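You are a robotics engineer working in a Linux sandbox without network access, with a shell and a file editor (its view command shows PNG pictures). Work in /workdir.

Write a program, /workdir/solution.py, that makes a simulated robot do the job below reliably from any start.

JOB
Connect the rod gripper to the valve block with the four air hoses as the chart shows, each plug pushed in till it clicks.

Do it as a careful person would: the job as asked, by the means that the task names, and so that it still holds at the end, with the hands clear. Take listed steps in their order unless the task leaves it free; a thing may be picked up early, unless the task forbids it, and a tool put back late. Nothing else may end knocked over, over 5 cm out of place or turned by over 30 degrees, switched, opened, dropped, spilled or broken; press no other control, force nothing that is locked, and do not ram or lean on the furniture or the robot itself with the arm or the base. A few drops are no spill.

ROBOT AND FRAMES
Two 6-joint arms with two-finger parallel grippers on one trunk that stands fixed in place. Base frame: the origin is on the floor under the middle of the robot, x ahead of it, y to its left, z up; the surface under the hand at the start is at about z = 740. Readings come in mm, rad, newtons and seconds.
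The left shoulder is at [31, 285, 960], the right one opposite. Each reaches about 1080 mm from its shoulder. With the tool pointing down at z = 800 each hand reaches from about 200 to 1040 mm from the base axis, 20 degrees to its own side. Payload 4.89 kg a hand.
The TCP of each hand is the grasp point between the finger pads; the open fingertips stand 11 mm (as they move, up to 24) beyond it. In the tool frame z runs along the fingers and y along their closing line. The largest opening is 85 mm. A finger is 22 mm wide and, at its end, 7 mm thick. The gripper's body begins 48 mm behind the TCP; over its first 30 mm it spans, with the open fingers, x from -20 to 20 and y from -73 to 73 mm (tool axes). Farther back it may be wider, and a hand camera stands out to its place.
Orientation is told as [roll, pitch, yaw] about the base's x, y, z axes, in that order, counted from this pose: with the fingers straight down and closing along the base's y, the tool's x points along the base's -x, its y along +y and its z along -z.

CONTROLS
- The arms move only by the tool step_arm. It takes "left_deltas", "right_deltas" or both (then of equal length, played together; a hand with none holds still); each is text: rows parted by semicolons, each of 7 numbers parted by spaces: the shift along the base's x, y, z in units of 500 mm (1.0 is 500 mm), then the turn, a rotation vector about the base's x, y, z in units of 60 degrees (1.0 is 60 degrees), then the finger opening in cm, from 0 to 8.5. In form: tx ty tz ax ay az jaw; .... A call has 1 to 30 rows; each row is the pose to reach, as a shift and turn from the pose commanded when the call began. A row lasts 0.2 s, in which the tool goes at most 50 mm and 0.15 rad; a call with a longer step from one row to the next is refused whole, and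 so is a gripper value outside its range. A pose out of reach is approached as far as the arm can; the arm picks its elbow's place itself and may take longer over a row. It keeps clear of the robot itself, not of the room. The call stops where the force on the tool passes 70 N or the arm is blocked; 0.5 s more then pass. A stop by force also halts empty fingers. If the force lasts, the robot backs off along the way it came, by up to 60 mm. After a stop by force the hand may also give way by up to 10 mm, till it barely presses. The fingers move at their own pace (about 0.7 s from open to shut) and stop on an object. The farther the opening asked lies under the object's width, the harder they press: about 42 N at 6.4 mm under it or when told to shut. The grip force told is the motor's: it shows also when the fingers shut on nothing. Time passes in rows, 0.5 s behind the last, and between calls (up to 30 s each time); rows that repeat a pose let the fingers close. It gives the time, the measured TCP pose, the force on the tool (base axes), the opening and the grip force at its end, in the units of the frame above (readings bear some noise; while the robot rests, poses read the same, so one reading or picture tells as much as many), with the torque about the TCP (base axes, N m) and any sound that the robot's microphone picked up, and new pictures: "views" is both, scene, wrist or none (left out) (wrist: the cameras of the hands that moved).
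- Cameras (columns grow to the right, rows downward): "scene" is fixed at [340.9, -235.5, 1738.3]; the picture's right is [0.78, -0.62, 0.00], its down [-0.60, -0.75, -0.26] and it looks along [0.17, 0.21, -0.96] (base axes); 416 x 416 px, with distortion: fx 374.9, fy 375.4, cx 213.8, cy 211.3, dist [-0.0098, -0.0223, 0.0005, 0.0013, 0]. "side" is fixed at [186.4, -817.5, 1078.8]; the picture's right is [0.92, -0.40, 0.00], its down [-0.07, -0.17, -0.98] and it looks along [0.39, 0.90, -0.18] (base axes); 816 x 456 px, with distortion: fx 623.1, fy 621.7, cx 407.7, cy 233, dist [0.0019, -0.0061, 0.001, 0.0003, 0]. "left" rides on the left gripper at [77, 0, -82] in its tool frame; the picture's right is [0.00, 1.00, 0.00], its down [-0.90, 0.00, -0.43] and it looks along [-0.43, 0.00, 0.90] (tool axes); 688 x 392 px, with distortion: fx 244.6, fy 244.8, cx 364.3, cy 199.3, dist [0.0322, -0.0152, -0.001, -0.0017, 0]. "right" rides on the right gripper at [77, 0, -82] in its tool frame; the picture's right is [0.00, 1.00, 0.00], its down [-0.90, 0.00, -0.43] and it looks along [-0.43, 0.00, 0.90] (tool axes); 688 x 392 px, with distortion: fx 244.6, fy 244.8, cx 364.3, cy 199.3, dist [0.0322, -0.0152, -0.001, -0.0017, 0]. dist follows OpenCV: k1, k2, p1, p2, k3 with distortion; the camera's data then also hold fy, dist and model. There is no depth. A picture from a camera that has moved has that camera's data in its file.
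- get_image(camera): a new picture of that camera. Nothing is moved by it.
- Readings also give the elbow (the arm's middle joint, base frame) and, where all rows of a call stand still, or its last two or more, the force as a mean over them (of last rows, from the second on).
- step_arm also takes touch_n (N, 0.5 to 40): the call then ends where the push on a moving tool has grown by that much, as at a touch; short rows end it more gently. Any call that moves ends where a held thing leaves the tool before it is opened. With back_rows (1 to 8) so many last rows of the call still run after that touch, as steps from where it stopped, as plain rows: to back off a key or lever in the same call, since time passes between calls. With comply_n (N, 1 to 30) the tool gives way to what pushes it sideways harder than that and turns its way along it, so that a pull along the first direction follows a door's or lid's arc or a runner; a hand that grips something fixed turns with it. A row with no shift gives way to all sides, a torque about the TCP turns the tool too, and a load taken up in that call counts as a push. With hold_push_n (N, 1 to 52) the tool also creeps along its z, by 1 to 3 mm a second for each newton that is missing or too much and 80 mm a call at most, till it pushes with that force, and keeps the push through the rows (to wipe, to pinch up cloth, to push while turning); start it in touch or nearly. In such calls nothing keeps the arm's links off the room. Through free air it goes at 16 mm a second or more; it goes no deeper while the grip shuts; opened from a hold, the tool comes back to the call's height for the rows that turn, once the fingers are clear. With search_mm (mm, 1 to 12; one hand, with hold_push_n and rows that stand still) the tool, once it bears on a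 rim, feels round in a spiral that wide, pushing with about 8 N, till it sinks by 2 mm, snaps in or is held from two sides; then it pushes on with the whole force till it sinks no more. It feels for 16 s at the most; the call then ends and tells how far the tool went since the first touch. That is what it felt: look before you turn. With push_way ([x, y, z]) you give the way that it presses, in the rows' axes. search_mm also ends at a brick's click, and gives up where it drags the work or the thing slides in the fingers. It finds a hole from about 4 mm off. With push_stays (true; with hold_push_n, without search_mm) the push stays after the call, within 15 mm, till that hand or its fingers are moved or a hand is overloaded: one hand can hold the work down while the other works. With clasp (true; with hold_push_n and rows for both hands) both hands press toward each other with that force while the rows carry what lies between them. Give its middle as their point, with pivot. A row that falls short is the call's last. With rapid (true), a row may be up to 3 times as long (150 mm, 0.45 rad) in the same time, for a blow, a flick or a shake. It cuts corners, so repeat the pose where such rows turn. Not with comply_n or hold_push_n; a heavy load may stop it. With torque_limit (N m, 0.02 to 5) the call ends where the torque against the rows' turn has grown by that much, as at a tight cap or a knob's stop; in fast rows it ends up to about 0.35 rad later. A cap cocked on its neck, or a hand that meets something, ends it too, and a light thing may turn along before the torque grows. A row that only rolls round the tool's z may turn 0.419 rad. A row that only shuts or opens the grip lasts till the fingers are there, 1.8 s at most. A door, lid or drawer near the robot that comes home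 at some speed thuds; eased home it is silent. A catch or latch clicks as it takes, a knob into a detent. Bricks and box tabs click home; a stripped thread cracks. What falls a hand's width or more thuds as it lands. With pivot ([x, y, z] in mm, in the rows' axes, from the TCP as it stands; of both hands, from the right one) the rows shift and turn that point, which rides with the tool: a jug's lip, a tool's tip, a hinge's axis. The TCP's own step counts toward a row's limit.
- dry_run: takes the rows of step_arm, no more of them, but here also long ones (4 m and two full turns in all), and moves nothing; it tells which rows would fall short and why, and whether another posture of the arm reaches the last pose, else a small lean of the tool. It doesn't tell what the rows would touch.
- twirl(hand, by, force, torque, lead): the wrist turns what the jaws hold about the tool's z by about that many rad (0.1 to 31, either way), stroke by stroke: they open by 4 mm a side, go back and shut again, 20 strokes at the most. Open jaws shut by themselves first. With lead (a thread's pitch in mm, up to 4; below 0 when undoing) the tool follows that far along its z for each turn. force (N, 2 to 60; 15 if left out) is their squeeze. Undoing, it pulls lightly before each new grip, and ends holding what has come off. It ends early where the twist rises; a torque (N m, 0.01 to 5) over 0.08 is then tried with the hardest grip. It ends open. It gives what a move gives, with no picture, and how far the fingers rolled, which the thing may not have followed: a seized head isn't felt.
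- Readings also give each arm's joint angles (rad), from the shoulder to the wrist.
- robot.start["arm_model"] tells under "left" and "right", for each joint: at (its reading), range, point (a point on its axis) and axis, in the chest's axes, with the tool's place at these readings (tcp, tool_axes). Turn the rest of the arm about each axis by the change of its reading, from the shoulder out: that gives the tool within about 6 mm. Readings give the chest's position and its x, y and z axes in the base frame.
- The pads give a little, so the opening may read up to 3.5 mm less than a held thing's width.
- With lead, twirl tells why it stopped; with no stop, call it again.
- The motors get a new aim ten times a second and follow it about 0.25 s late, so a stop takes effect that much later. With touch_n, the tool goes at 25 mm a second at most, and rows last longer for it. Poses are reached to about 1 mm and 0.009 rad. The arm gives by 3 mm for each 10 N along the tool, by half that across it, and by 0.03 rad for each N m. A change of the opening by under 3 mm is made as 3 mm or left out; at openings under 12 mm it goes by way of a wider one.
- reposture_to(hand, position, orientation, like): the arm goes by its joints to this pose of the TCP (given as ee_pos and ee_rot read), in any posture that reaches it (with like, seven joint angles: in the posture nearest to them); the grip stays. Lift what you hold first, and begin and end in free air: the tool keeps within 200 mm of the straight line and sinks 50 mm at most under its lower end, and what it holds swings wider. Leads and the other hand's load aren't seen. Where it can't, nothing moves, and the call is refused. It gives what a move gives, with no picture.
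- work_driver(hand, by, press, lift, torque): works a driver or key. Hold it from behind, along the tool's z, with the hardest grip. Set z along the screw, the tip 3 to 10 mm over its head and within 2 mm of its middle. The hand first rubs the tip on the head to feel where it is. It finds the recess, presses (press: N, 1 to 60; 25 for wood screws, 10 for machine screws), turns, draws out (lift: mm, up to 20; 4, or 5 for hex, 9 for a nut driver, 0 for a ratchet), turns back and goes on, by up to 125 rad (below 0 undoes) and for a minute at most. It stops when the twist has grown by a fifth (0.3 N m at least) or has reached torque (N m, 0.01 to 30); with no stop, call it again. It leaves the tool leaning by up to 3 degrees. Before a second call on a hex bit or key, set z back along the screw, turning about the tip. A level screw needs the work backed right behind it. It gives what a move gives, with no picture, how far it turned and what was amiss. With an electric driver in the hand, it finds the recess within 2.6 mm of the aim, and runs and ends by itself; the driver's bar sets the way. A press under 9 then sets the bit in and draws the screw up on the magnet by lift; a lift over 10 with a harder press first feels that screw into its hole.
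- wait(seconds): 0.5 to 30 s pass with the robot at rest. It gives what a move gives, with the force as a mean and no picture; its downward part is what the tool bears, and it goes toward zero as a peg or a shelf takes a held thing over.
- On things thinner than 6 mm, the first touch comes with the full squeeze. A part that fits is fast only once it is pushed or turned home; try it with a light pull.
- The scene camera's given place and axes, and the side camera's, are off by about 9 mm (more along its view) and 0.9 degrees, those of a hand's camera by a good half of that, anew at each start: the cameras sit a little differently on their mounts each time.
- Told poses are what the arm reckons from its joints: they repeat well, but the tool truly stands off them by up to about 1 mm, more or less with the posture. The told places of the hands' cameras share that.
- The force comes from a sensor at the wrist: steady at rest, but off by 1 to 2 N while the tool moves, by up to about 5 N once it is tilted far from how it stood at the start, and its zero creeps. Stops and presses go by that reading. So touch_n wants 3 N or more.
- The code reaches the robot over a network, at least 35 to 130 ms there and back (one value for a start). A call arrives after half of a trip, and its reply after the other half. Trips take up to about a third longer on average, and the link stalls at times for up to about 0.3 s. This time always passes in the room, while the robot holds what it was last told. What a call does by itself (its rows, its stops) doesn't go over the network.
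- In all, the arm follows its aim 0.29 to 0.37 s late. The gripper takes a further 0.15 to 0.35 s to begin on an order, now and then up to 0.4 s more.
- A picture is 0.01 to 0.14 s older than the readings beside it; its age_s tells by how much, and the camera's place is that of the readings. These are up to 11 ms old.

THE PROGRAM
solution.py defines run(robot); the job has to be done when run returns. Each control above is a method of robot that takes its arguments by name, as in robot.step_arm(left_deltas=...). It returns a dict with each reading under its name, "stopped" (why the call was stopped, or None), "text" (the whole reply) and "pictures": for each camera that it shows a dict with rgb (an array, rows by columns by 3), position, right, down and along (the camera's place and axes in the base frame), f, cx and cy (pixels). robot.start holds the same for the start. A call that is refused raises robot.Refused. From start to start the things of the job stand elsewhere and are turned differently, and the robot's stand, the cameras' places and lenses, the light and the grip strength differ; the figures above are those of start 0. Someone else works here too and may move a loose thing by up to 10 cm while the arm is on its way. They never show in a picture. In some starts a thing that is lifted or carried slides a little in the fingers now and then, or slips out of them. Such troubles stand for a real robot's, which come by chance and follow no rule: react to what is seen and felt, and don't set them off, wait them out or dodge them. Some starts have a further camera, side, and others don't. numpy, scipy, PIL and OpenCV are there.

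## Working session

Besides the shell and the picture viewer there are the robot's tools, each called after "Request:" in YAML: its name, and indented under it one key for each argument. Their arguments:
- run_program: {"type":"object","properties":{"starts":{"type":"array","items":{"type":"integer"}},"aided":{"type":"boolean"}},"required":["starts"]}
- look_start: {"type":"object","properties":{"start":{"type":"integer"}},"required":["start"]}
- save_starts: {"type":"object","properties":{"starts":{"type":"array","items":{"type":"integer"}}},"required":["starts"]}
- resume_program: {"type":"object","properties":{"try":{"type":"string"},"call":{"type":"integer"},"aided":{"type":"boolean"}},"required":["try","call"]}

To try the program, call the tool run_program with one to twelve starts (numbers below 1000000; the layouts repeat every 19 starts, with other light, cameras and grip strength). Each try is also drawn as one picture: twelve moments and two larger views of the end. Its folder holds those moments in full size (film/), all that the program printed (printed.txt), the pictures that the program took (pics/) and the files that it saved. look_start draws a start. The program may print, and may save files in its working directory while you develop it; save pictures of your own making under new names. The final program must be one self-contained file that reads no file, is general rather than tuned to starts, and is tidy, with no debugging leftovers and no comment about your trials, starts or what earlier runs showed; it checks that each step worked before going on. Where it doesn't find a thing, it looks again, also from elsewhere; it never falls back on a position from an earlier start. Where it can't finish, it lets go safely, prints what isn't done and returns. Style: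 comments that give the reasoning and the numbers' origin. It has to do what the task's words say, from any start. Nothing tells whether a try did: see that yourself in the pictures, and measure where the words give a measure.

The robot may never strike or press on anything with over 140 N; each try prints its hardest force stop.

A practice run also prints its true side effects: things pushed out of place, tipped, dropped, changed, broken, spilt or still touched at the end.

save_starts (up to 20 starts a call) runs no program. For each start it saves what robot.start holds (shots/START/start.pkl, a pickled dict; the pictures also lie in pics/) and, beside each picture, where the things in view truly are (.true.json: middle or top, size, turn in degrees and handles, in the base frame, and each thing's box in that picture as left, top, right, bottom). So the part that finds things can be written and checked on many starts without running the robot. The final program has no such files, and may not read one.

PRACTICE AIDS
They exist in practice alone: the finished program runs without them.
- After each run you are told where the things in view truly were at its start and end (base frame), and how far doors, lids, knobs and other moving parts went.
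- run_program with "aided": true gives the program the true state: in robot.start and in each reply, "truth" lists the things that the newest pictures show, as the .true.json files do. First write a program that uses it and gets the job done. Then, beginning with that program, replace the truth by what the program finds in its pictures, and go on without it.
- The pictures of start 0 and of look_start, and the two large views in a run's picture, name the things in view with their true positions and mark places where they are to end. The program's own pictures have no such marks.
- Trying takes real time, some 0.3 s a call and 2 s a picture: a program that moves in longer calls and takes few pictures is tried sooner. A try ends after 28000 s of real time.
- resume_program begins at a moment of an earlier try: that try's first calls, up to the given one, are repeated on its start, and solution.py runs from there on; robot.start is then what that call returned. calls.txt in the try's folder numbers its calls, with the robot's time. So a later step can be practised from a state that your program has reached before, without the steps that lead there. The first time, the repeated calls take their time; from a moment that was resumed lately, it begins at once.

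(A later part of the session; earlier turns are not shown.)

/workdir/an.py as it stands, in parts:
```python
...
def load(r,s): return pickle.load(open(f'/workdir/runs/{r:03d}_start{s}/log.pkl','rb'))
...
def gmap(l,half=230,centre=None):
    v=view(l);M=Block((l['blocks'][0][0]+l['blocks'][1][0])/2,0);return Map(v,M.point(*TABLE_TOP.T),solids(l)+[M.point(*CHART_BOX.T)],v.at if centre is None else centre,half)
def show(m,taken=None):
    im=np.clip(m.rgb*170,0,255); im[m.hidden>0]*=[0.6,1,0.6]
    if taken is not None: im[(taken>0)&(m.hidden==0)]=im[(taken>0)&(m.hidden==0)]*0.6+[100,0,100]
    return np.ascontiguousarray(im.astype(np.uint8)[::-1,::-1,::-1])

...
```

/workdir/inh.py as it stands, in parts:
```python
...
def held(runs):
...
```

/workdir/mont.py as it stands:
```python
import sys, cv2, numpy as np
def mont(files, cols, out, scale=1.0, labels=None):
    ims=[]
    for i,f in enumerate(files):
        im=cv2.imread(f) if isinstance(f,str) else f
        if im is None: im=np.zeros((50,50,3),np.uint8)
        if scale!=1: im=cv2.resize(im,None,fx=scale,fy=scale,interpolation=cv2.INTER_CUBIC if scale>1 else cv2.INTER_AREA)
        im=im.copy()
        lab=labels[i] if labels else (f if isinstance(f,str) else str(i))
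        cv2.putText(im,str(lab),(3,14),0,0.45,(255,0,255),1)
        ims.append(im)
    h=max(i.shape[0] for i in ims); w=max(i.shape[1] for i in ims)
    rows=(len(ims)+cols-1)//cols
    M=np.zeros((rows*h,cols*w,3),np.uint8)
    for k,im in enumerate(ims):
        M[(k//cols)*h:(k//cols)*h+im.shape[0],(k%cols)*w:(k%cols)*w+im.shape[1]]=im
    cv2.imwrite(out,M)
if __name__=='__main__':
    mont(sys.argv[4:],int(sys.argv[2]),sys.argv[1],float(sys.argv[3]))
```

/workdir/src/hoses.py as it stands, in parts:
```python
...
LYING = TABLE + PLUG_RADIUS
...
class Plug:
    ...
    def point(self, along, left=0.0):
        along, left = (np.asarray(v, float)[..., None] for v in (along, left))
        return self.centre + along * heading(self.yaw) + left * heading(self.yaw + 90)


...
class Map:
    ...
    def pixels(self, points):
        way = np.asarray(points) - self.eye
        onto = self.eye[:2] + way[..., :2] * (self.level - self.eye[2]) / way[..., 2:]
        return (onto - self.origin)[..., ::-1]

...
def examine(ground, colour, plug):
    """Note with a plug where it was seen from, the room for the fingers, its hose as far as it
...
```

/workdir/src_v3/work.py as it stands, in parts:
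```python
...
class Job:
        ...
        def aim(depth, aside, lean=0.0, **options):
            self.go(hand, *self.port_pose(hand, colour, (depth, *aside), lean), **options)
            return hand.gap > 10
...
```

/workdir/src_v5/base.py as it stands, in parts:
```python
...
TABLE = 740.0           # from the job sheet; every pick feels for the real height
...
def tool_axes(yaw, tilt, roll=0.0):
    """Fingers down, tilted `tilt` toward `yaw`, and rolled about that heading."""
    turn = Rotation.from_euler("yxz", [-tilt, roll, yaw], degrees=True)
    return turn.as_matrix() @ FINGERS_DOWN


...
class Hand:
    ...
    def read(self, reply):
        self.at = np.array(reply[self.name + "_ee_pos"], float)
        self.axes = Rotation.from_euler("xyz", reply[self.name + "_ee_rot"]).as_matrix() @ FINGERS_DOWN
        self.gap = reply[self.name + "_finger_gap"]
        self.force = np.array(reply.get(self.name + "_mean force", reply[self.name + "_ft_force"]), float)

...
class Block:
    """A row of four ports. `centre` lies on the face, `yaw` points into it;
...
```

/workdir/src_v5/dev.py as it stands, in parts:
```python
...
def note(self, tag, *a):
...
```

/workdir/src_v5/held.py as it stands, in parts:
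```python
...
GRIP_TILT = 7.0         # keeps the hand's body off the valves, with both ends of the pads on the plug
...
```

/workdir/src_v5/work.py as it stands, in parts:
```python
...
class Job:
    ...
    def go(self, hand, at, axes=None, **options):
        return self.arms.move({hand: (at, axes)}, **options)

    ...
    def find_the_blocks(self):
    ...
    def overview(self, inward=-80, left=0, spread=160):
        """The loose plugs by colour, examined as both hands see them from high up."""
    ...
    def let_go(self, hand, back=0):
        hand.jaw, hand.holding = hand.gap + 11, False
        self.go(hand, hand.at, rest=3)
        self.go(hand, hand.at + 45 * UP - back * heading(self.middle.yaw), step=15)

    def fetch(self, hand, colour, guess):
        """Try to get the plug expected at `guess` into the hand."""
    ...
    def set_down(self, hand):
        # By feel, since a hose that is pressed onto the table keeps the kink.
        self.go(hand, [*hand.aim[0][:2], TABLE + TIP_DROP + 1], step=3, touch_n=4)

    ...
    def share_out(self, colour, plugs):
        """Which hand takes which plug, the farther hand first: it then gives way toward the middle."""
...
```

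```bash
cd /workdir && cat > pl.py <<'E'
exec(open('/workdir/an.py').read())
import re
def pulls(r,s,colour='',a=0,b=9999):
    L=load(r,s); out=[]
    for x in L['notes']:
        w=x.split()
        if len(w)>3 and w[2]=='pull' and colour in w[3] and a<=int(w[0])<=b:
            f=[float(v) for v in re.findall(r'-?\d+\.?\d*',x.split('(',1)[1])]
            out.append(dict(n=int(w[0]),c=w[3],h=w[4],p=f[:3],k=int(f[4]),shift=np.array(f[6:9]),bur=w[-1][:5]))
    return L,out
def tile(L,u,half=170):
    l=[v for v in L['views'] if v['n']<=u['n'] and 'map_over' in v['who']][-1]
    p=Plug([*u['p'][:2],LYING],u['p'][2]); m=gmap(l,half,p.point(-60)); im=show(m); W=2*half
    def px(q): q=m.pixels(np.array([q[0],q[1],LYING])); return (W-int(q[0]),W-int(q[1]))
    h=examine(m,u['c'],p).hose; cv2.arrowedLine(im,px(p.centre),px(p.centre+u['shift']),(0,255,0),1)
    if u['k']<len(h): cv2.circle(im,px(h[u['k']]),5,(255,255,255),1)
    return im
if __name__=='__main__':
    ims=[];labs=[]
    for a in sys.argv[1:]:
        r,s,c,lo,hi=a.split(':'); L,U=pulls(int(r),int(s),c,int(lo),int(hi))
        for u in U: ims.append(tile(L,u)); labs.append(f"{s} {u['n']} {u['h'][0]} k{u['k']} {u['shift'][:2]} b{u['bur']}")
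    mont(ims,5,'v/a.png',0.9,labs)
E
python3 pl.py 17:16::0:999
```

```text
(no output)
```

View /workdir/v/a.png

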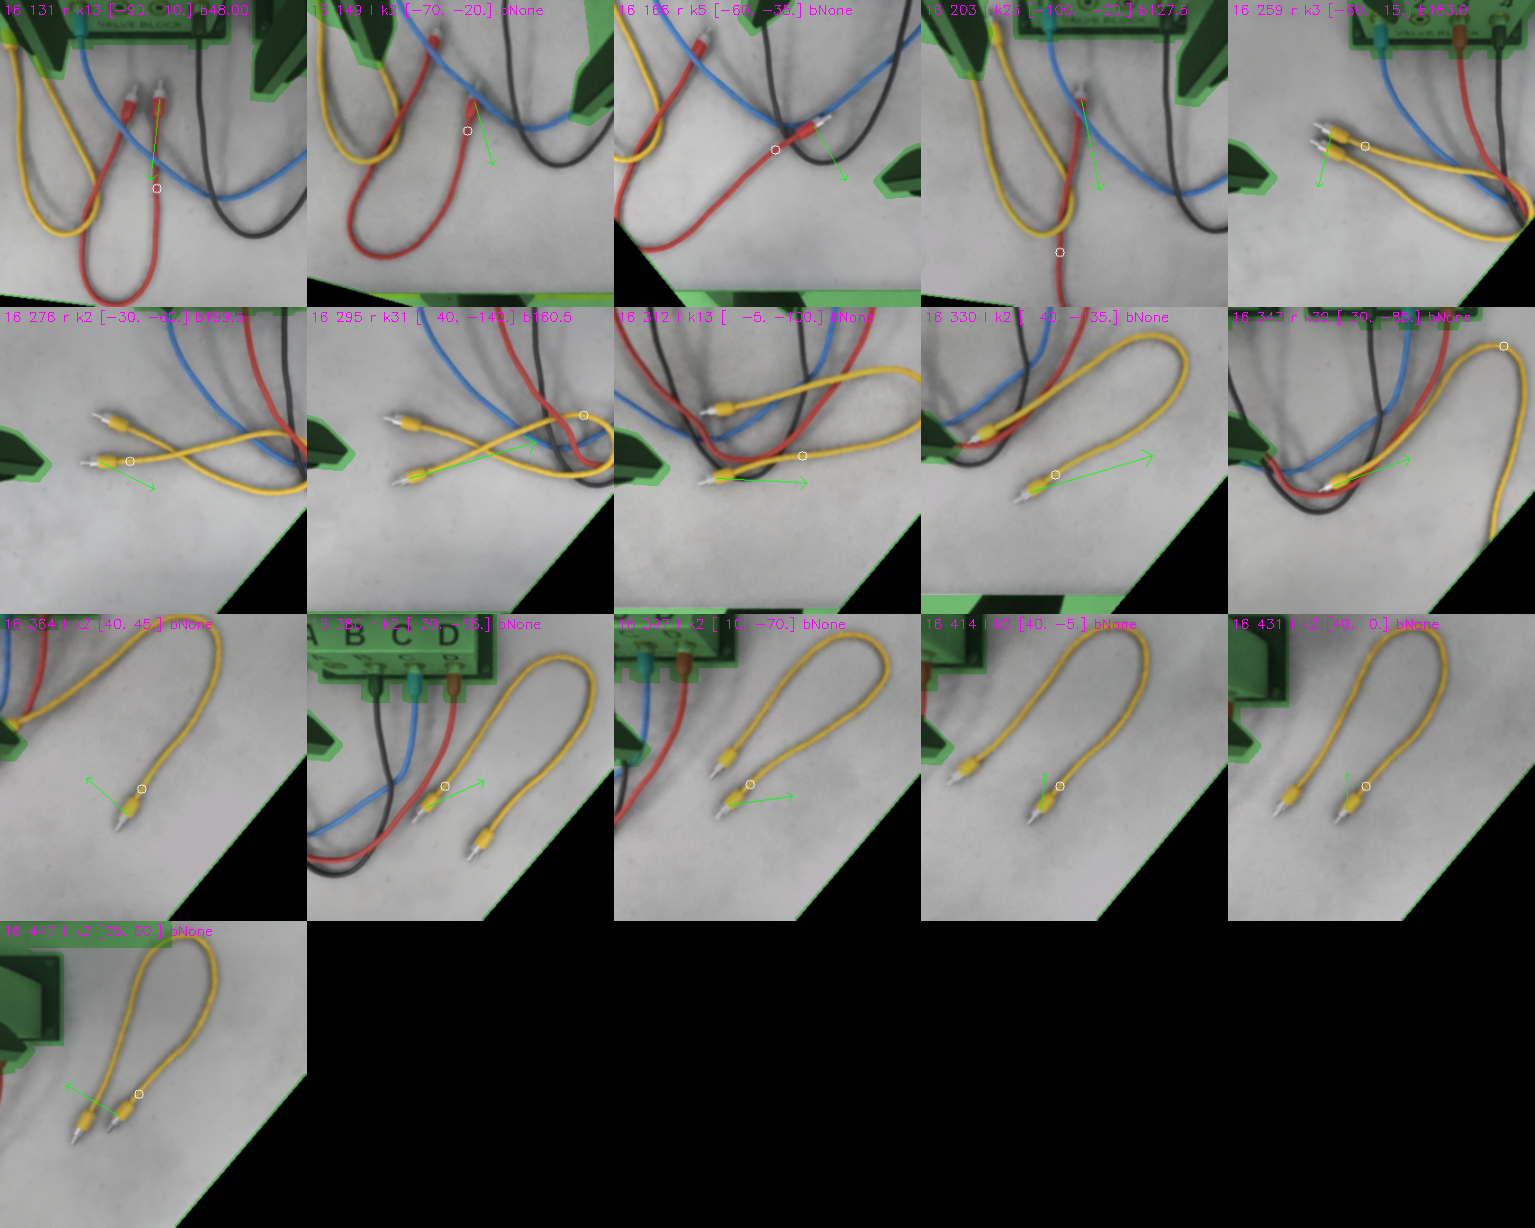

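```bash
cd /workdir && python3 pl.py 18:6::0:999
```

```text
(no output)
```

View /workdir/v/a.png

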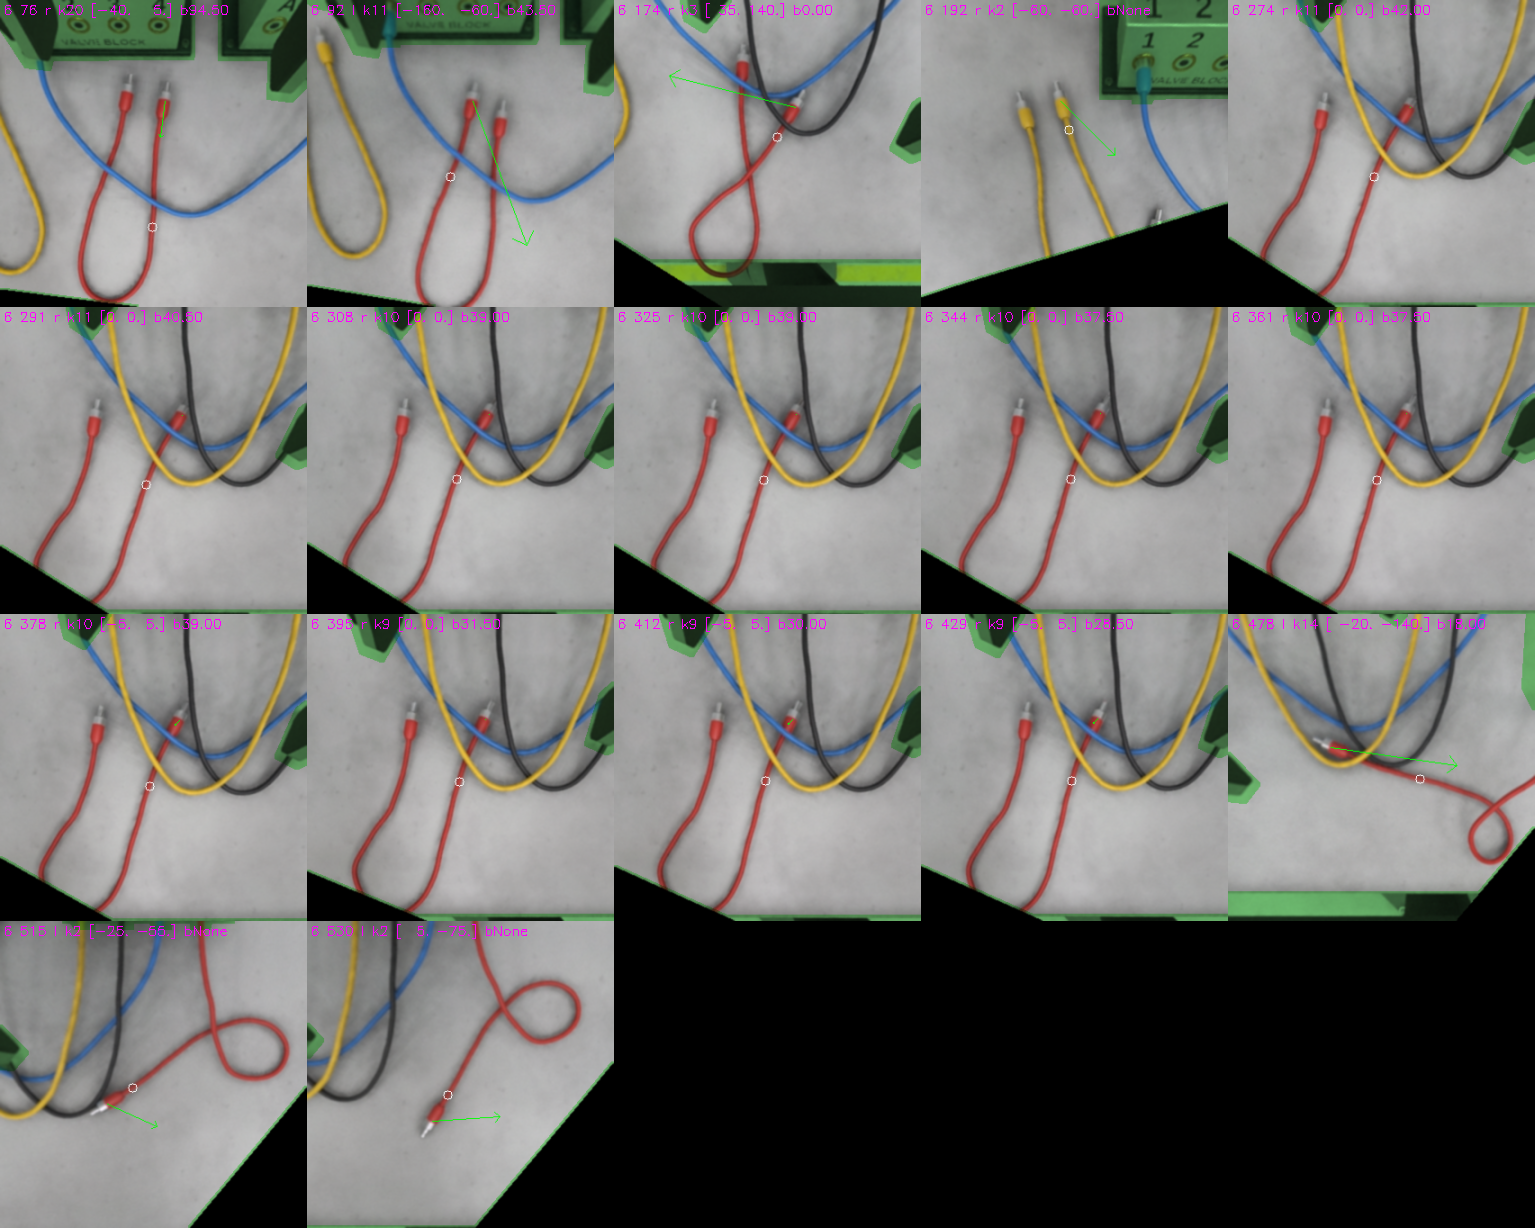

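```bash
cd /workdir && cat ov.py && cat > lay.py <<'E'
exec(open('/workdir/an.py').read())
def merged(L,K=0,half=420):
    ls=[v for v in L['views'] if 'overview' in v['who']][2*K:2*K+2]
    M=Block((ls[0]['blocks'][0][0]+ls[0]['blocks'][1][0])/2,0)
    ms=[gmap(l,half,M.point(-160,0,0)) for l in ls]
    a,b=[show(m).astype(float) for m in ms]; ha,hb=[m.hidden[::-1,::-1]>0 for m in ms]
    left=np.zeros(ha.shape,bool); left[:,:half]=True
    use=np.where(ha!=hb,~ha,left)
    return np.where(use[...,None],a,b).astype(np.uint8)[half-190:half+250],M
if __name__=='__main__':
    ims=[];labs=[]
    for s in range(19):
        r=17 if os.path.exists(f'runs/017_start{s}') else 18
        im,M=merged(load(r,s)); ims.append(np.ascontiguousarray(im)); labs.append(f'{s} {M.centre[:2].round()}')
    mont(ims,4,'v/a.png',0.47,labs)
E
python3 lay.py
```

```text
exec(open('/workdir/an.py').read())
# first overview map (both hands merged) of each start of a run
def first_map(r,s,k=0):
    L=load(r,s); ls=[l for l in L['views'] if l['who'][-2:]==['overview','ground']][2*k:2*k+2]
    M=Block((ls[0]['blocks'][0][0]+ls[0]['blocks'][1][0])/2,0)
    ms=[gmap(l,420,M.point(-150,0,0)) for l in ls]
    im=[np.clip(m.rgb*170,0,255)*(1-m.hidden[...,None]) for m in ms]
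    w=[(1-m.hidden)*np.exp(-np.hypot(*np.meshgrid(np.arange(841)+m.origin[0]-m.eye[0],np.arange(841)+m.origin[1]-m.eye[1],indexing='ij'))/15) for m in ms]
    o=(im[0]*w[0][...,None]+im[1]*w[1][...,None])/(w[0]+w[1]+1e-30)[...,None]
    return np.ascontiguousarray(o.astype(np.uint8)[::-1,::-1,::-1][240:650])
if __name__=='__main__':
    it=[tuple(map(int,a.split(':'))) for a in sys.argv[1:]]
    mont([first_map(*i) for i in it],2,'v/a.png',1,[str(i) for i in it])
```

View /workdir/v/a.png

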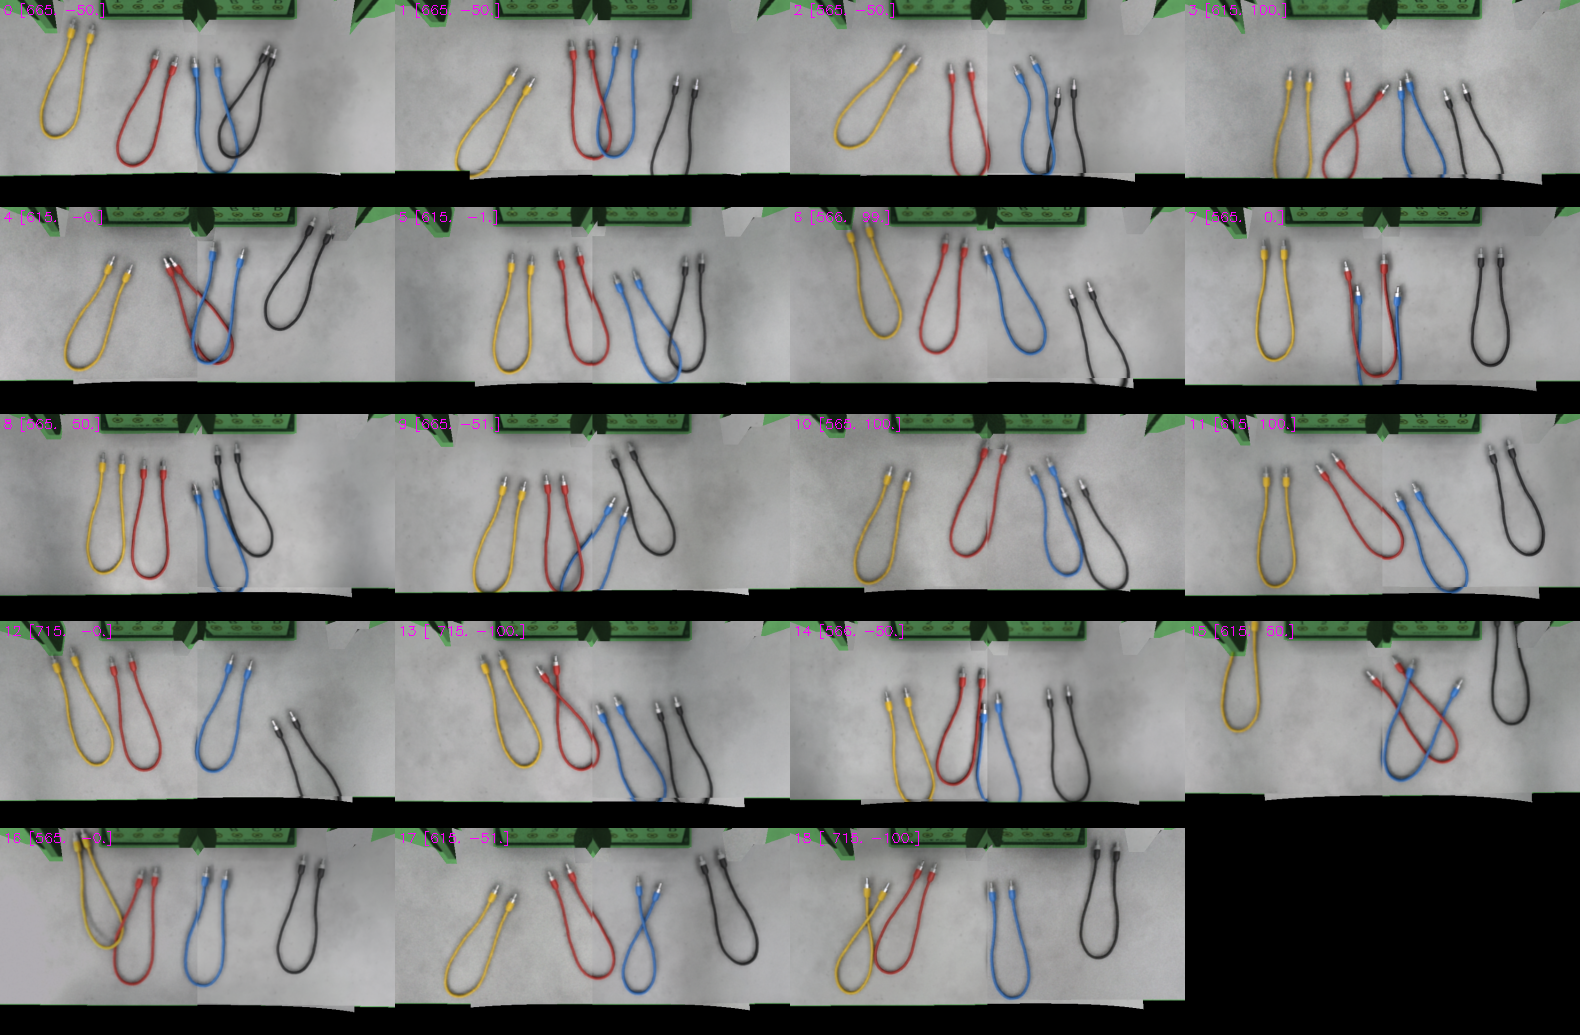

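```bash
cd /workdir && cat > seq.py <<'E'
exec(open('/workdir/lay.py').read().split("if __name__")[0])
ims=[];labs=[]
for a in sys.argv[1:]:
    r,s,lo,hi=map(int,a.split(':')); L=load(r,s)
    ls=[v for v in L['views'] if 'overview' in v['who']]
    for K in range(lo,min(hi,len(ls)//2)):
        im,M=merged(L,K); n=ls[2*K]['n']; nx=ls[2*K+2]['n'] if 2*K+2<len(ls) else 9999
        ev=[x.split() for x in L['notes'] if n<=int(x.split()[0])<nx]
        lab=''.join(w[3][:3]+':' if w[2]=='hose' else dict(held='G',pull='P',missed='x',hooked='H',regrip='R',unplug='U',park='K').get(w[2],'+' if 'snap' in w else '') for w in ev if len(w)>2)
        ims.append(np.ascontiguousarray(im[:400])); labs.append(f'{s} K{K} n{n} {lab}')
mont(ims,4,'v/a.png',0.47,labs)
E
python3 seq.py 18:1:2:8 17:5:2:7 17:0:1:8 17:9:1:7
```

```text
(no output)
```

View /workdir/v/a.png

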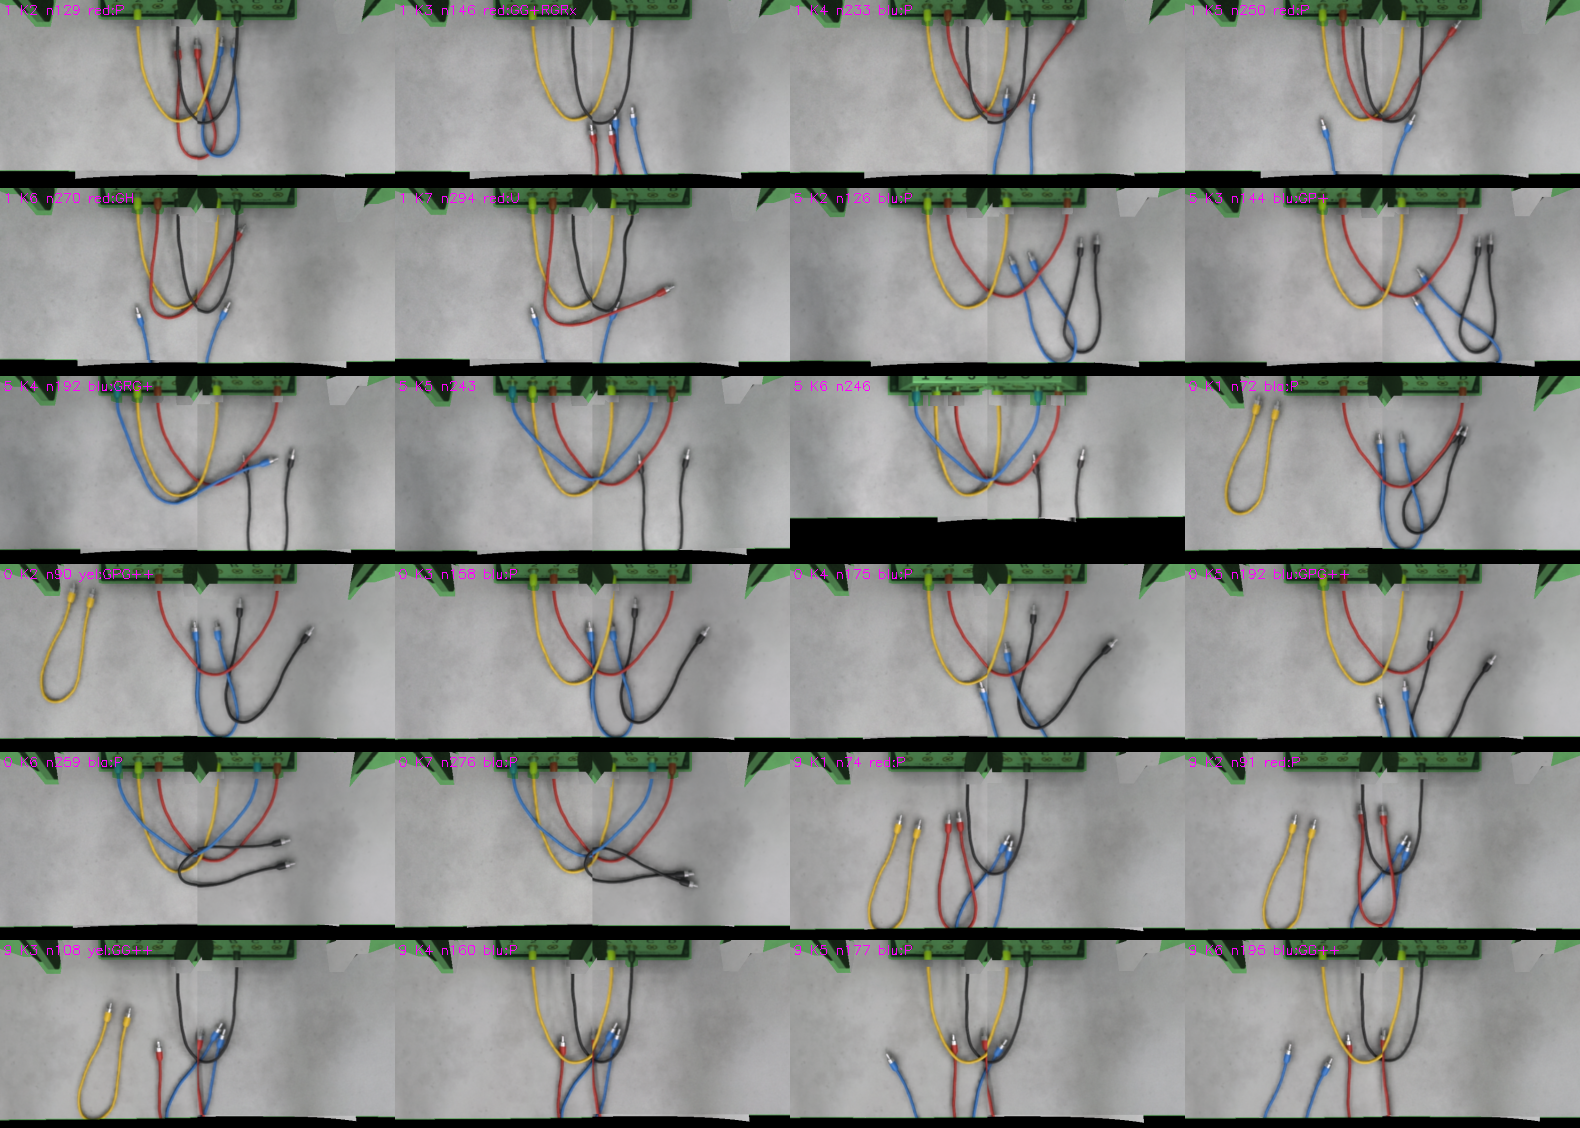

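```bash
cd /workdir && cat > src/exp4.py <<'E'

def snap(self, tag):
    for cam in ("side", "scene"):
        if cam in self.arms.robot.start["pictures"]:
            p = self.arms.robot.get_image(camera=cam)["pictures"][cam]
            cv2.imwrite(f"x_{tag}_{cam}.png", p["rgb"][..., ::-1])
def work(self):
    self.find_the_blocks()
    self.ports = {c: dict(zip(self.arms.hands, p)) for c, p in dict(blue=(0, 2), yellow=(1, 0), red=(2, 3), black=(3, 1)).items()}
    for colour, hand, left in (("blue", self.arms.right, -340), ("red", self.arms.left, 340)):
        found = self.overview()
        ends = self.share_out(colour, found[colour])
        self.note("hose", colour)
        plug = [p for h, p in ends if h is hand][0]
        if not self.fetch(hand, colour, plug):
            continue
        axes = tool_axes(0, GRIP_TILT)
        at = hand.aim[0].copy()
        self.go(hand, [*at[:2], TABLE + 280], axes, step=15, rest=3); snap(self, colour + "0")
        self.go(hand, [*at[:2], TABLE + 480], axes, step=15, rest=3); snap(self, colour + "1")
        spot = self.middle.point(-150, left, 0); spot[0] = max(spot[0], 450)
        self.go(hand, [spot[0], spot[1] - hand.side * 30, TABLE + 480], axes, step=15, rest=5); snap(self, colour + "2")
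        self.go(hand, [spot[0], spot[1] - hand.side * 30, TABLE + 330], axes, step=12, rest=1); snap(self, colour + "3")
        self.go(hand, [spot[0] - 50, spot[1], TABLE + 180], axes, step=12, rest=1); snap(self, colour + "4")
        self.go(hand, [spot[0], spot[1] + hand.side * 30, TABLE + 60], axes, step=12, rest=1); snap(self, colour + "5")
        self.set_down(hand); self.let_go(hand)
    self.overview()
Job.work = work
E
cat > bx.sh <<'E'
#!/bin/sh
cd /workdir; cat src/base.py src/calib.py src/hoses.py src/chart.py src/shapes.py src/held.py src/work.py src/$1.py src/dev.py > solution.py; python3 -m py_compile solution.py
E
chmod +x bx.sh; ./bx.sh exp4; for s in 0 1 2 3 4 5 6 7 8 9 10 11 12 13 14 15 16 17 18; do d=$(ls -d runs/01[78]_start$s); echo -n "$s:$(ls $d/pics | grep -c side) "; done
```

```text
0:2 1:2 2:2 3:2 4:2 5:2 6:2 7:2 8:2 9:2 10:2 11:2 12:2 13:2 14:2 15:2 16:2 17:2 18:2 
```

Request:
run_program:
  starts: [6,11,12,17,13,5,1,16]
  aided: true

```text
start 6: the program ran to its end; ended at 119 s after 92 calls; force stops 0; side effects: none; picture: runs/019_start6/film.png
truly, at the start (base frame, mm): blue air hose middle [377.0, 35.0, 743.0]; blue hose plug middle [495.0, 101.0, 747.0], turned -70.0 degrees; blue hose plug middle [509.0, 62.0, 747.0], turned -70.0 degrees; yellow air hose middle [416.0, 338.0, 743.0]; yellow hose plug middle [540.0, 393.0, 747.0], turned -75.0 degrees; yellow hose plug middle [551.0, 352.0, 747.0], turned -75.0 degrees; red air hose middle [382.0, 194.0, 743.0]; red hose plug middle [517.0, 189.0, 747.0], turned -101.0 degrees; red hose plug middle [509.0, 147.0, 747.0], turned -101.0 degrees; black air hose middle [286.0, -147.0, 743.0]; black hose plug middle [404.0, -81.0, 747.0], turned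 -70.0 degrees; black hose plug middle [419.0, -121.0, 747.0], turned -70.0 degrees; hose chart middle [807.0, 158.0, 928.0], turned -89.0 degrees
truly, at the end (base frame, mm): blue air hose middle [323.0, -356.0, 743.0]; blue hose plug middle [249.0, -210.0, 747.0], turned 13.0 degrees; blue hose plug middle [455.0, -255.0, 747.0], turned -40.0 degrees; yellow air hose middle [416.0, 338.0, 743.0]; yellow hose plug middle [540.0, 393.0, 747.0], turned -75.0 degrees; yellow hose plug middle [551.0, 352.0, 747.0], turned -75.0 degrees; red air hose middle [306.0, 449.0, 745.0]; red hose plug middle [464.0, 468.0, 747.0], turned -93.0 degrees; red hose plug middle [384.0, 318.0, 748.0], turned -133.0 degrees; black air hose middle [284.0, -139.0, 743.0]; black hose plug middle [405.0, -82.0, 747.0], turned -72.0 degrees; black hose plug middle [419.0, -121.0, 747.0], turned -72.0 degrees
Not connected: the red hose at the left block, the red hose at the right block, the yellow hose at the left block, the yellow hose at the right block, the blue hose at the left block, the blue hose at the right block, the black hose at the left block, the black hose at the right block

start 11: the program ran to its end; ended at 120 s after 91 calls; force stops 0; side effects: none; picture: runs/019_start11/film.png
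truly, at the start (base frame, mm): blue air hose middle [353.0, -16.0, 743.0]; blue hose plug middle [462.0, 64.0, 747.0], turned -63.0 degrees; blue hose plug middle [481.0, 26.0, 747.0], turned -63.0 degrees; yellow air hose middle [377.0, 327.0, 743.0]; yellow hose plug middle [511.0, 347.0, 747.0], turned -90.0 degrees; yellow hose plug middle [511.0, 305.0, 747.0], turned -90.0 degrees; red air hose middle [425.0, 132.0, 743.0]; red hose plug middle [520.0, 229.0, 747.0], turned -53.0 degrees; red hose plug middle [546.0, 195.0, 747.0], turned -53.0 degrees; black air hose middle [439.0, -193.0, 743.0]; black hose plug middle [561.0, -133.0, 747.0], turned -73.0 degrees; black hose plug middle [573.0, -173.0, 747.0], turned -73.0 degrees; hose chart middle [835.0, 207.0, 928.0], turned -82.0 degrees
truly, at the end (base frame, mm): blue air hose middle [324.0, -238.0, 743.0]; blue hose plug middle [407.0, -105.0, 747.0], turned -46.0 degrees; blue hose plug middle [480.0, -271.0, 747.0], turned -90.0 degrees; yellow air hose middle [377.0, 327.0, 743.0]; yellow hose plug middle [511.0, 347.0, 747.0], turned -90.0 degrees; yellow hose plug middle [511.0, 305.0, 747.0], turned -90.0 degrees; red air hose middle [336.0, 438.0, 743.0]; red hose plug middle [478.0, 470.0, 747.0], turned -90.0 degrees; red hose plug middle [458.0, 365.0, 747.0], turned -107.0 degrees; black air hose middle [439.0, -193.0, 743.0]; black hose plug middle [561.0, -133.0, 747.0], turned -73.0 degrees; black hose plug middle [573.0, -173.0, 747.0], turned -73.0 degrees; hose chart middle [835.0, 207.0, 928.0], turned -82.0 degrees
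Not connected: the red hose at the left block, the red hose at the right block, the yellow hose at the left block, the yellow hose at the right block, the blue hose at the left block, the blue hose at the right block, the black hose at the left block, the black hose at the right block

start 12: the program ran to its end; ended at 123 s after 91 calls; force stops 0; side effects: none; picture: runs/019_start12/film.png
truly, at the start (base frame, mm): blue air hose middle [521.0, -51.0, 743.0]; blue hose plug middle [655.0, -70.0, 747.0], turned -107.0 degrees; blue hose plug middle [642.0, -110.0, 747.0], turned -107.0 degrees; yellow air hose middle [535.0, 239.0, 743.0]; yellow hose plug middle [655.0, 303.0, 747.0], turned -70.0 degrees; yellow hose plug middle [669.0, 264.0, 747.0], turned -70.0 degrees; red air hose middle [524.0, 129.0, 743.0]; red hose plug middle [649.0, 181.0, 747.0], turned -76.0 degrees; red hose plug middle [659.0, 140.0, 747.0], turned -76.0 degrees; black air hose middle [407.0, -248.0, 743.0]; black hose plug middle [517.0, -169.0, 747.0], turned -63.0 degrees; black hose plug middle [536.0, -207.0, 747.0], turned -63.0 degrees; hose chart middle [928.0, -49.0, 928.0], turned -92.0 degrees
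truly, at the end (base frame, mm): blue air hose middle [426.0, -342.0, 745.0]; blue hose plug middle [523.0, -234.0, 747.0], turned -60.0 degrees; blue hose plug middle [579.0, -370.0, 747.0], turned -90.0 degrees; yellow air hose middle [535.0, 239.0, 743.0]; yellow hose plug middle [655.0, 303.0, 747.0], turned -70.0 degrees; yellow hose plug middle [669.0, 264.0, 747.0], turned -70.0 degrees; red air hose middle [420.0, 375.0, 743.0]; red hose plug middle [576.0, 365.0, 747.0], turned -100.0 degrees; red hose plug middle [509.0, 283.0, 748.0], turned -111.0 degrees; black air hose middle [407.0, -248.0, 743.0]; black hose plug middle [517.0, -169.0, 747.0], turned -63.0 degrees; black hose plug middle [536.0, -207.0, 747.0], turned -63.0 degrees; hose chart middle [928.0, -49.0, 928.0], turned -92.0 degrees
Not connected: the red hose at the left block, the red hose at the right block, the yellow hose at the left block, the yellow hose at the right block, the blue hose at the left block, the blue hose at the right block, the black hose at the left block, the black hose at the right block

start 17: the program ran to its end; ended at 121 s after 92 calls; force stops 0; side effects: none; picture: runs/019_start17/film.png
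truly, at the start (base frame, mm): blue air hose middle [389.0, -154.0, 745.0]; blue hose plug middle [523.0, -148.0, 747.0], turned 95.0 degrees; blue hose plug middle [510.0, -189.0, 749.0], turned 69.0 degrees; yellow air hose middle [379.0, 201.0, 743.0]; yellow hose plug middle [508.0, 159.0, 747.0], turned -117.0 degrees; yellow hose plug middle [489.0, 121.0, 747.0], turned -117.0 degrees; red air hose middle [419.0, -36.0, 743.0]; red hose plug middle [536.0, 34.0, 747.0], turned -67.0 degrees; red hose plug middle [551.0, -4.0, 747.0], turned -67.0 degrees; black air hose middle [448.0, -349.0, 743.0]; black hose plug middle [568.0, -286.0, 747.0], turned -71.0 degrees; black hose plug middle [582.0, -326.0, 747.0], turned -71.0 degrees; hose chart middle [838.0, -57.0, 928.0], turned -90.0 degrees
truly, at the end (base frame, mm): blue air hose middle [327.0, -397.0, 745.0]; blue hose plug middle [479.0, -420.0, 748.0], turned 92.0 degrees; blue hose plug middle [419.0, -278.0, 747.0], turned 129.0 degrees; yellow air hose middle [378.0, 200.0, 743.0]; yellow hose plug middle [516.0, 175.0, 747.0], turned -110.0 degrees; yellow hose plug middle [479.0, 102.0, 747.0], turned -125.0 degrees; red air hose middle [340.0, 273.0, 745.0]; red hose plug middle [487.0, 272.0, 747.0], turned -102.0 degrees; red hose plug middle [438.0, 166.0, 747.0], turned -126.0 degrees; black air hose middle [448.0, -349.0, 743.0]; black hose plug middle [568.0, -286.0, 747.0], turned -71.0 degrees; black hose plug middle [582.0, -326.0, 747.0], turned -71.0 degrees
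Not connected: the red hose at the left block, the red hose at the right block, the yellow hose at the left block, the yellow hose at the right block, the blue hose at the left block, the blue hose at the right block, the black hose at the left block, the black hose at the right block

start 13: the program ran to its end; ended at 125 s after 92 calls; force stops 0; side effects: none; picture: runs/019_start13/film.png
truly, at the start (base frame, mm): blue air hose middle [437.0, -193.0, 743.0]; blue hose plug middle [549.0, -117.0, 747.0], turned -65.0 degrees; blue hose plug middle [567.0, -155.0, 747.0], turned -65.0 degrees; yellow air hose middle [532.0, 67.0, 743.0]; yellow hose plug middle [654.0, 131.0, 747.0], turned -71.0 degrees; yellow hose plug middle [663.0, 91.0, 747.0], turned -70.0 degrees; red air hose middle [522.0, -54.0, 745.0]; red hose plug middle [633.0, 6.0, 747.0], turned 125.0 degrees; red hose plug middle [652.0, -23.0, 749.0], turned 96.0 degrees; black air hose middle [432.0, -301.0, 743.0]; black hose plug middle [553.0, -241.0, 747.0], turned -73.0 degrees; black hose plug middle [565.0, -281.0, 747.0], turned -73.0 degrees
truly, at the end (base frame, mm): blue air hose middle [434.0, -428.0, 743.0]; blue hose plug middle [538.0, -313.0, 747.0], turned -55.0 degrees; blue hose plug middle [580.0, -470.0, 747.0], turned -91.0 degrees; yellow air hose middle [532.0, 67.0, 743.0]; yellow hose plug middle [654.0, 131.0, 747.0], turned -71.0 degrees; yellow hose plug middle [663.0, 91.0, 747.0], turned -70.0 degrees; red air hose middle [447.0, 250.0, 745.0]; red hose plug middle [560.0, 307.0, 747.0], turned 123.0 degrees; red hose plug middle [578.0, 270.0, 749.0], turned 91.0 degrees; black air hose middle [432.0, -301.0, 743.0];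 black hose plug middle [553.0, -241.0, 747.0], turned -73.0 degrees; black hose plug middle [565.0, -281.0, 747.0], turned -73.0 degrees
Not connected: the red hose at the left block, the red hose at the right block, the yellow hose at the left block, the yellow hose at the right block, the blue hose at the left block, the blue hose at the right block, the black hose at the left block, the black hose at the right block

start 5: the program ran to its end; ended at 124 s after 92 calls; force stops 0; side effects: none; picture: runs/019_start5/film.png
truly, at the start (base frame, mm): blue air hose middle [364.0, -127.0, 745.0]; blue hose plug middle [482.0, -53.0, 747.0], turned -66.0 degrees; blue hose plug middle [490.0, -95.0, 747.0], turned -66.0 degrees; yellow air hose middle [391.0, 166.0, 743.0]; yellow hose plug middle [527.0, 172.0, 747.0], turned -96.0 degrees; yellow hose plug middle [522.0, 130.0, 747.0], turned -96.0 degrees; red air hose middle [406.0, 17.0, 743.0]; red hose plug middle [533.0, 68.0, 747.0], turned -77.0 degrees; red hose plug middle [542.0, 27.0, 747.0], turned -77.0 degrees; black air hose middle [390.0, -206.0, 745.0]; black hose plug middle [520.0, -198.0, 747.0], turned -95.0 degrees; black hose plug middle [526.0, -233.0, 747.0], turned -94.0 degrees; hose chart middle [829.0, -58.0, 928.0], turned -88.0 degrees
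truly, at the end (base frame, mm): blue air hose middle [329.0, -335.0, 743.0]; blue hose plug middle [428.0, -219.0, 747.0], turned -54.0 degrees; blue hose plug middle [479.0, -370.0, 747.0], turned -89.0 degrees; yellow air hose middle [391.0, 166.0, 743.0]; yellow hose plug middle [527.0, 172.0, 747.0], turned -96.0 degrees; yellow hose plug middle [522.0, 130.0, 747.0], turned -96.0 degrees; red air hose middle [328.0, 344.0, 743.0]; red hose plug middle [481.0, 369.0, 747.0], turned -91.0 degrees; red hose plug middle [424.0, 228.0, 747.0], turned -126.0 degrees; black air hose middle [467.0, -131.0, 745.0]; black hose plug middle [542.0, -236.0, 747.0], turned 40.0 degrees; black hose plug middle [524.0, -252.0, 749.0], turned 23.0 degrees; hose chart middle [829.0, -58.0, 928.0], turned -88.0 degrees
Not connected: the red hose at the left block, the red hose at the right block, the yellow hose at the left block, the yellow hose at the right block, the blue hose at the left block, the blue hose at the right block, the black hose at the left block, the black hose at the right block

start 1: the program ran to its end; ended at 124 s after 93 calls; force stops 0; side effects: none; picture: runs/019_start1/film.png
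truly, at the start (base frame, mm): blue air hose middle [461.0, -104.0, 745.0]; blue hose plug middle [597.0, -100.0, 747.0], turned -97.0 degrees; blue hose plug middle [591.0, -141.0, 747.0], turned -98.0 degrees; yellow air hose middle [409.0, 173.0, 743.0]; yellow hose plug middle [534.0, 120.0, 747.0], turned -122.0 degrees; yellow hose plug middle [512.0, 84.0, 747.0], turned -122.0 degrees; red air hose middle [455.0, -43.0, 745.0]; red hose plug middle [588.0, -8.0, 747.0], turned -84.0 degrees; red hose plug middle [589.0, -48.0, 747.0], turned -83.0 degrees; black air hose middle [380.0, -224.0, 743.0]; black hose plug middle [515.0, -229.0, 747.0], turned -101.0 degrees; black hose plug middle [507.0, -270.0, 747.0], turned -101.0 degrees; hose chart middle [890.0, 65.0, 928.0], turned -85.0 degrees
truly, at the end (base frame, mm): blue air hose middle [376.0, -397.0, 743.0]; blue hose plug middle [469.0, -284.0, 747.0], turned -55.0 degrees; blue hose plug middle [530.0, -420.0, 747.0], turned -90.0 degrees; yellow air hose middle [409.0, 173.0, 743.0]; yellow hose plug middle [534.0, 120.0, 747.0], turned -122.0 degrees; yellow hose plug middle [512.0, 84.0, 747.0], turned -122.0 degrees; red air hose middle [389.0, 266.0, 746.0]; red hose plug middle [529.0, 319.0, 747.0], turned -87.0 degrees; red hose plug middle [506.0, 158.0, 748.0], turned -121.0 degrees; black air hose middle [380.0, -224.0, 743.0]; black hose plug middle [515.0, -229.0, 747.0], turned -101.0 degrees; black hose plug middle [507.0, -271.0, 747.0], turned -102.0 degrees; hose chart middle [890.0, 65.0, 928.0], turned -85.0 degrees
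Not connected: the red hose at the left block, the red hose at the right block, the yellow hose at the left block, the yellow hose at the right block, the blue hose at the left block, the blue hose at the right block, the black hose at the left block, the black hose at the right block

start 16: the program ran to its end; ended at 125 s after 92 calls; force stops 0; side effects: none; picture: runs/019_start16/film.png
truly, at the start (base frame, mm): blue air hose middle [357.0, -19.0, 743.0]; blue hose plug middle [492.0, -18.0, 747.0], turned -99.0 degrees; blue hose plug middle [486.0, -59.0, 747.0], turned -99.0 degrees; yellow air hose middle [441.0, 214.0, 746.0]; yellow hose plug middle [566.0, 259.0, 747.0], turned -79.0 degrees; yellow hose plug middle [574.0, 241.0, 747.0], turned -71.0 degrees; red air hose middle [359.0, 131.0, 745.0]; red hose plug middle [487.0, 123.0, 747.0], turned -107.0 degrees; red hose plug middle [492.0, 91.0, 747.0], turned -96.0 degrees; black air hose middle [382.0, -219.0, 743.0]; black hose plug middle [517.0, -223.0, 747.0], turned -101.0 degrees; black hose plug middle [510.0, -265.0, 747.0], turned -101.0 degrees; hose chart middle [807.0, -10.0, 928.0], turned -93.0 degrees
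truly, at the end (base frame, mm): blue air hose middle [318.0, -343.0, 743.0]; blue hose plug middle [437.0, -268.0, 747.0], turned -73.0 degrees; blue hose plug middle [462.0, -370.0, 747.0], turned -90.0 degrees; yellow air hose middle [458.0, 141.0, 743.0]; yellow hose plug middle [538.0, 248.0, 747.0], turned -46.0 degrees; yellow hose plug middle [559.0, 232.0, 747.0], turned -40.0 degrees; red air hose middle [313.0, 336.0, 743.0]; red hose plug middle [464.0, 370.0, 747.0], turned -91.0 degrees; red hose plug middle [406.0, 210.0, 747.0], turned -130.0 degrees; black air hose middle [382.0, -219.0, 743.0]; black hose plug middle [517.0, -223.0, 747.0], turned -101.0 degrees; black hose plug middle [510.0, -265.0, 747.0], turned -101.0 degrees
Not connected: the red hose at the left block, the red hose at the right block, the yellow hose at the left block, the yellow hose at the right block, the blue hose at the left block, the blue hose at the right block, the black hose at the left block, the black hose at the right block
```

```bash
cd /workdir && python3 - <<'E'
exec(open('/workdir/lay.py').read().split("if __name__")[0])
ims=[cv2.imread(f'runs/019_start{s}/x_{c}{k}_side.png')[:,130:690] for s,c in ((12,'blue'),(5,'blue')) for k in range(6)]
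mont(ims,4,'v/a.png',0.7,[str(i%6) for i in range(12)])
ims=[];labs=[]
for s in (6,11,12,17,13,5,1,16):
    L=load(19,s); im,M=merged(L,2,520); ims.append(np.ascontiguousarray(im)); labs.append(str(s))
mont(ims,3,'v/b.png',0.5,labs)
E
```

```text
(no output)
```

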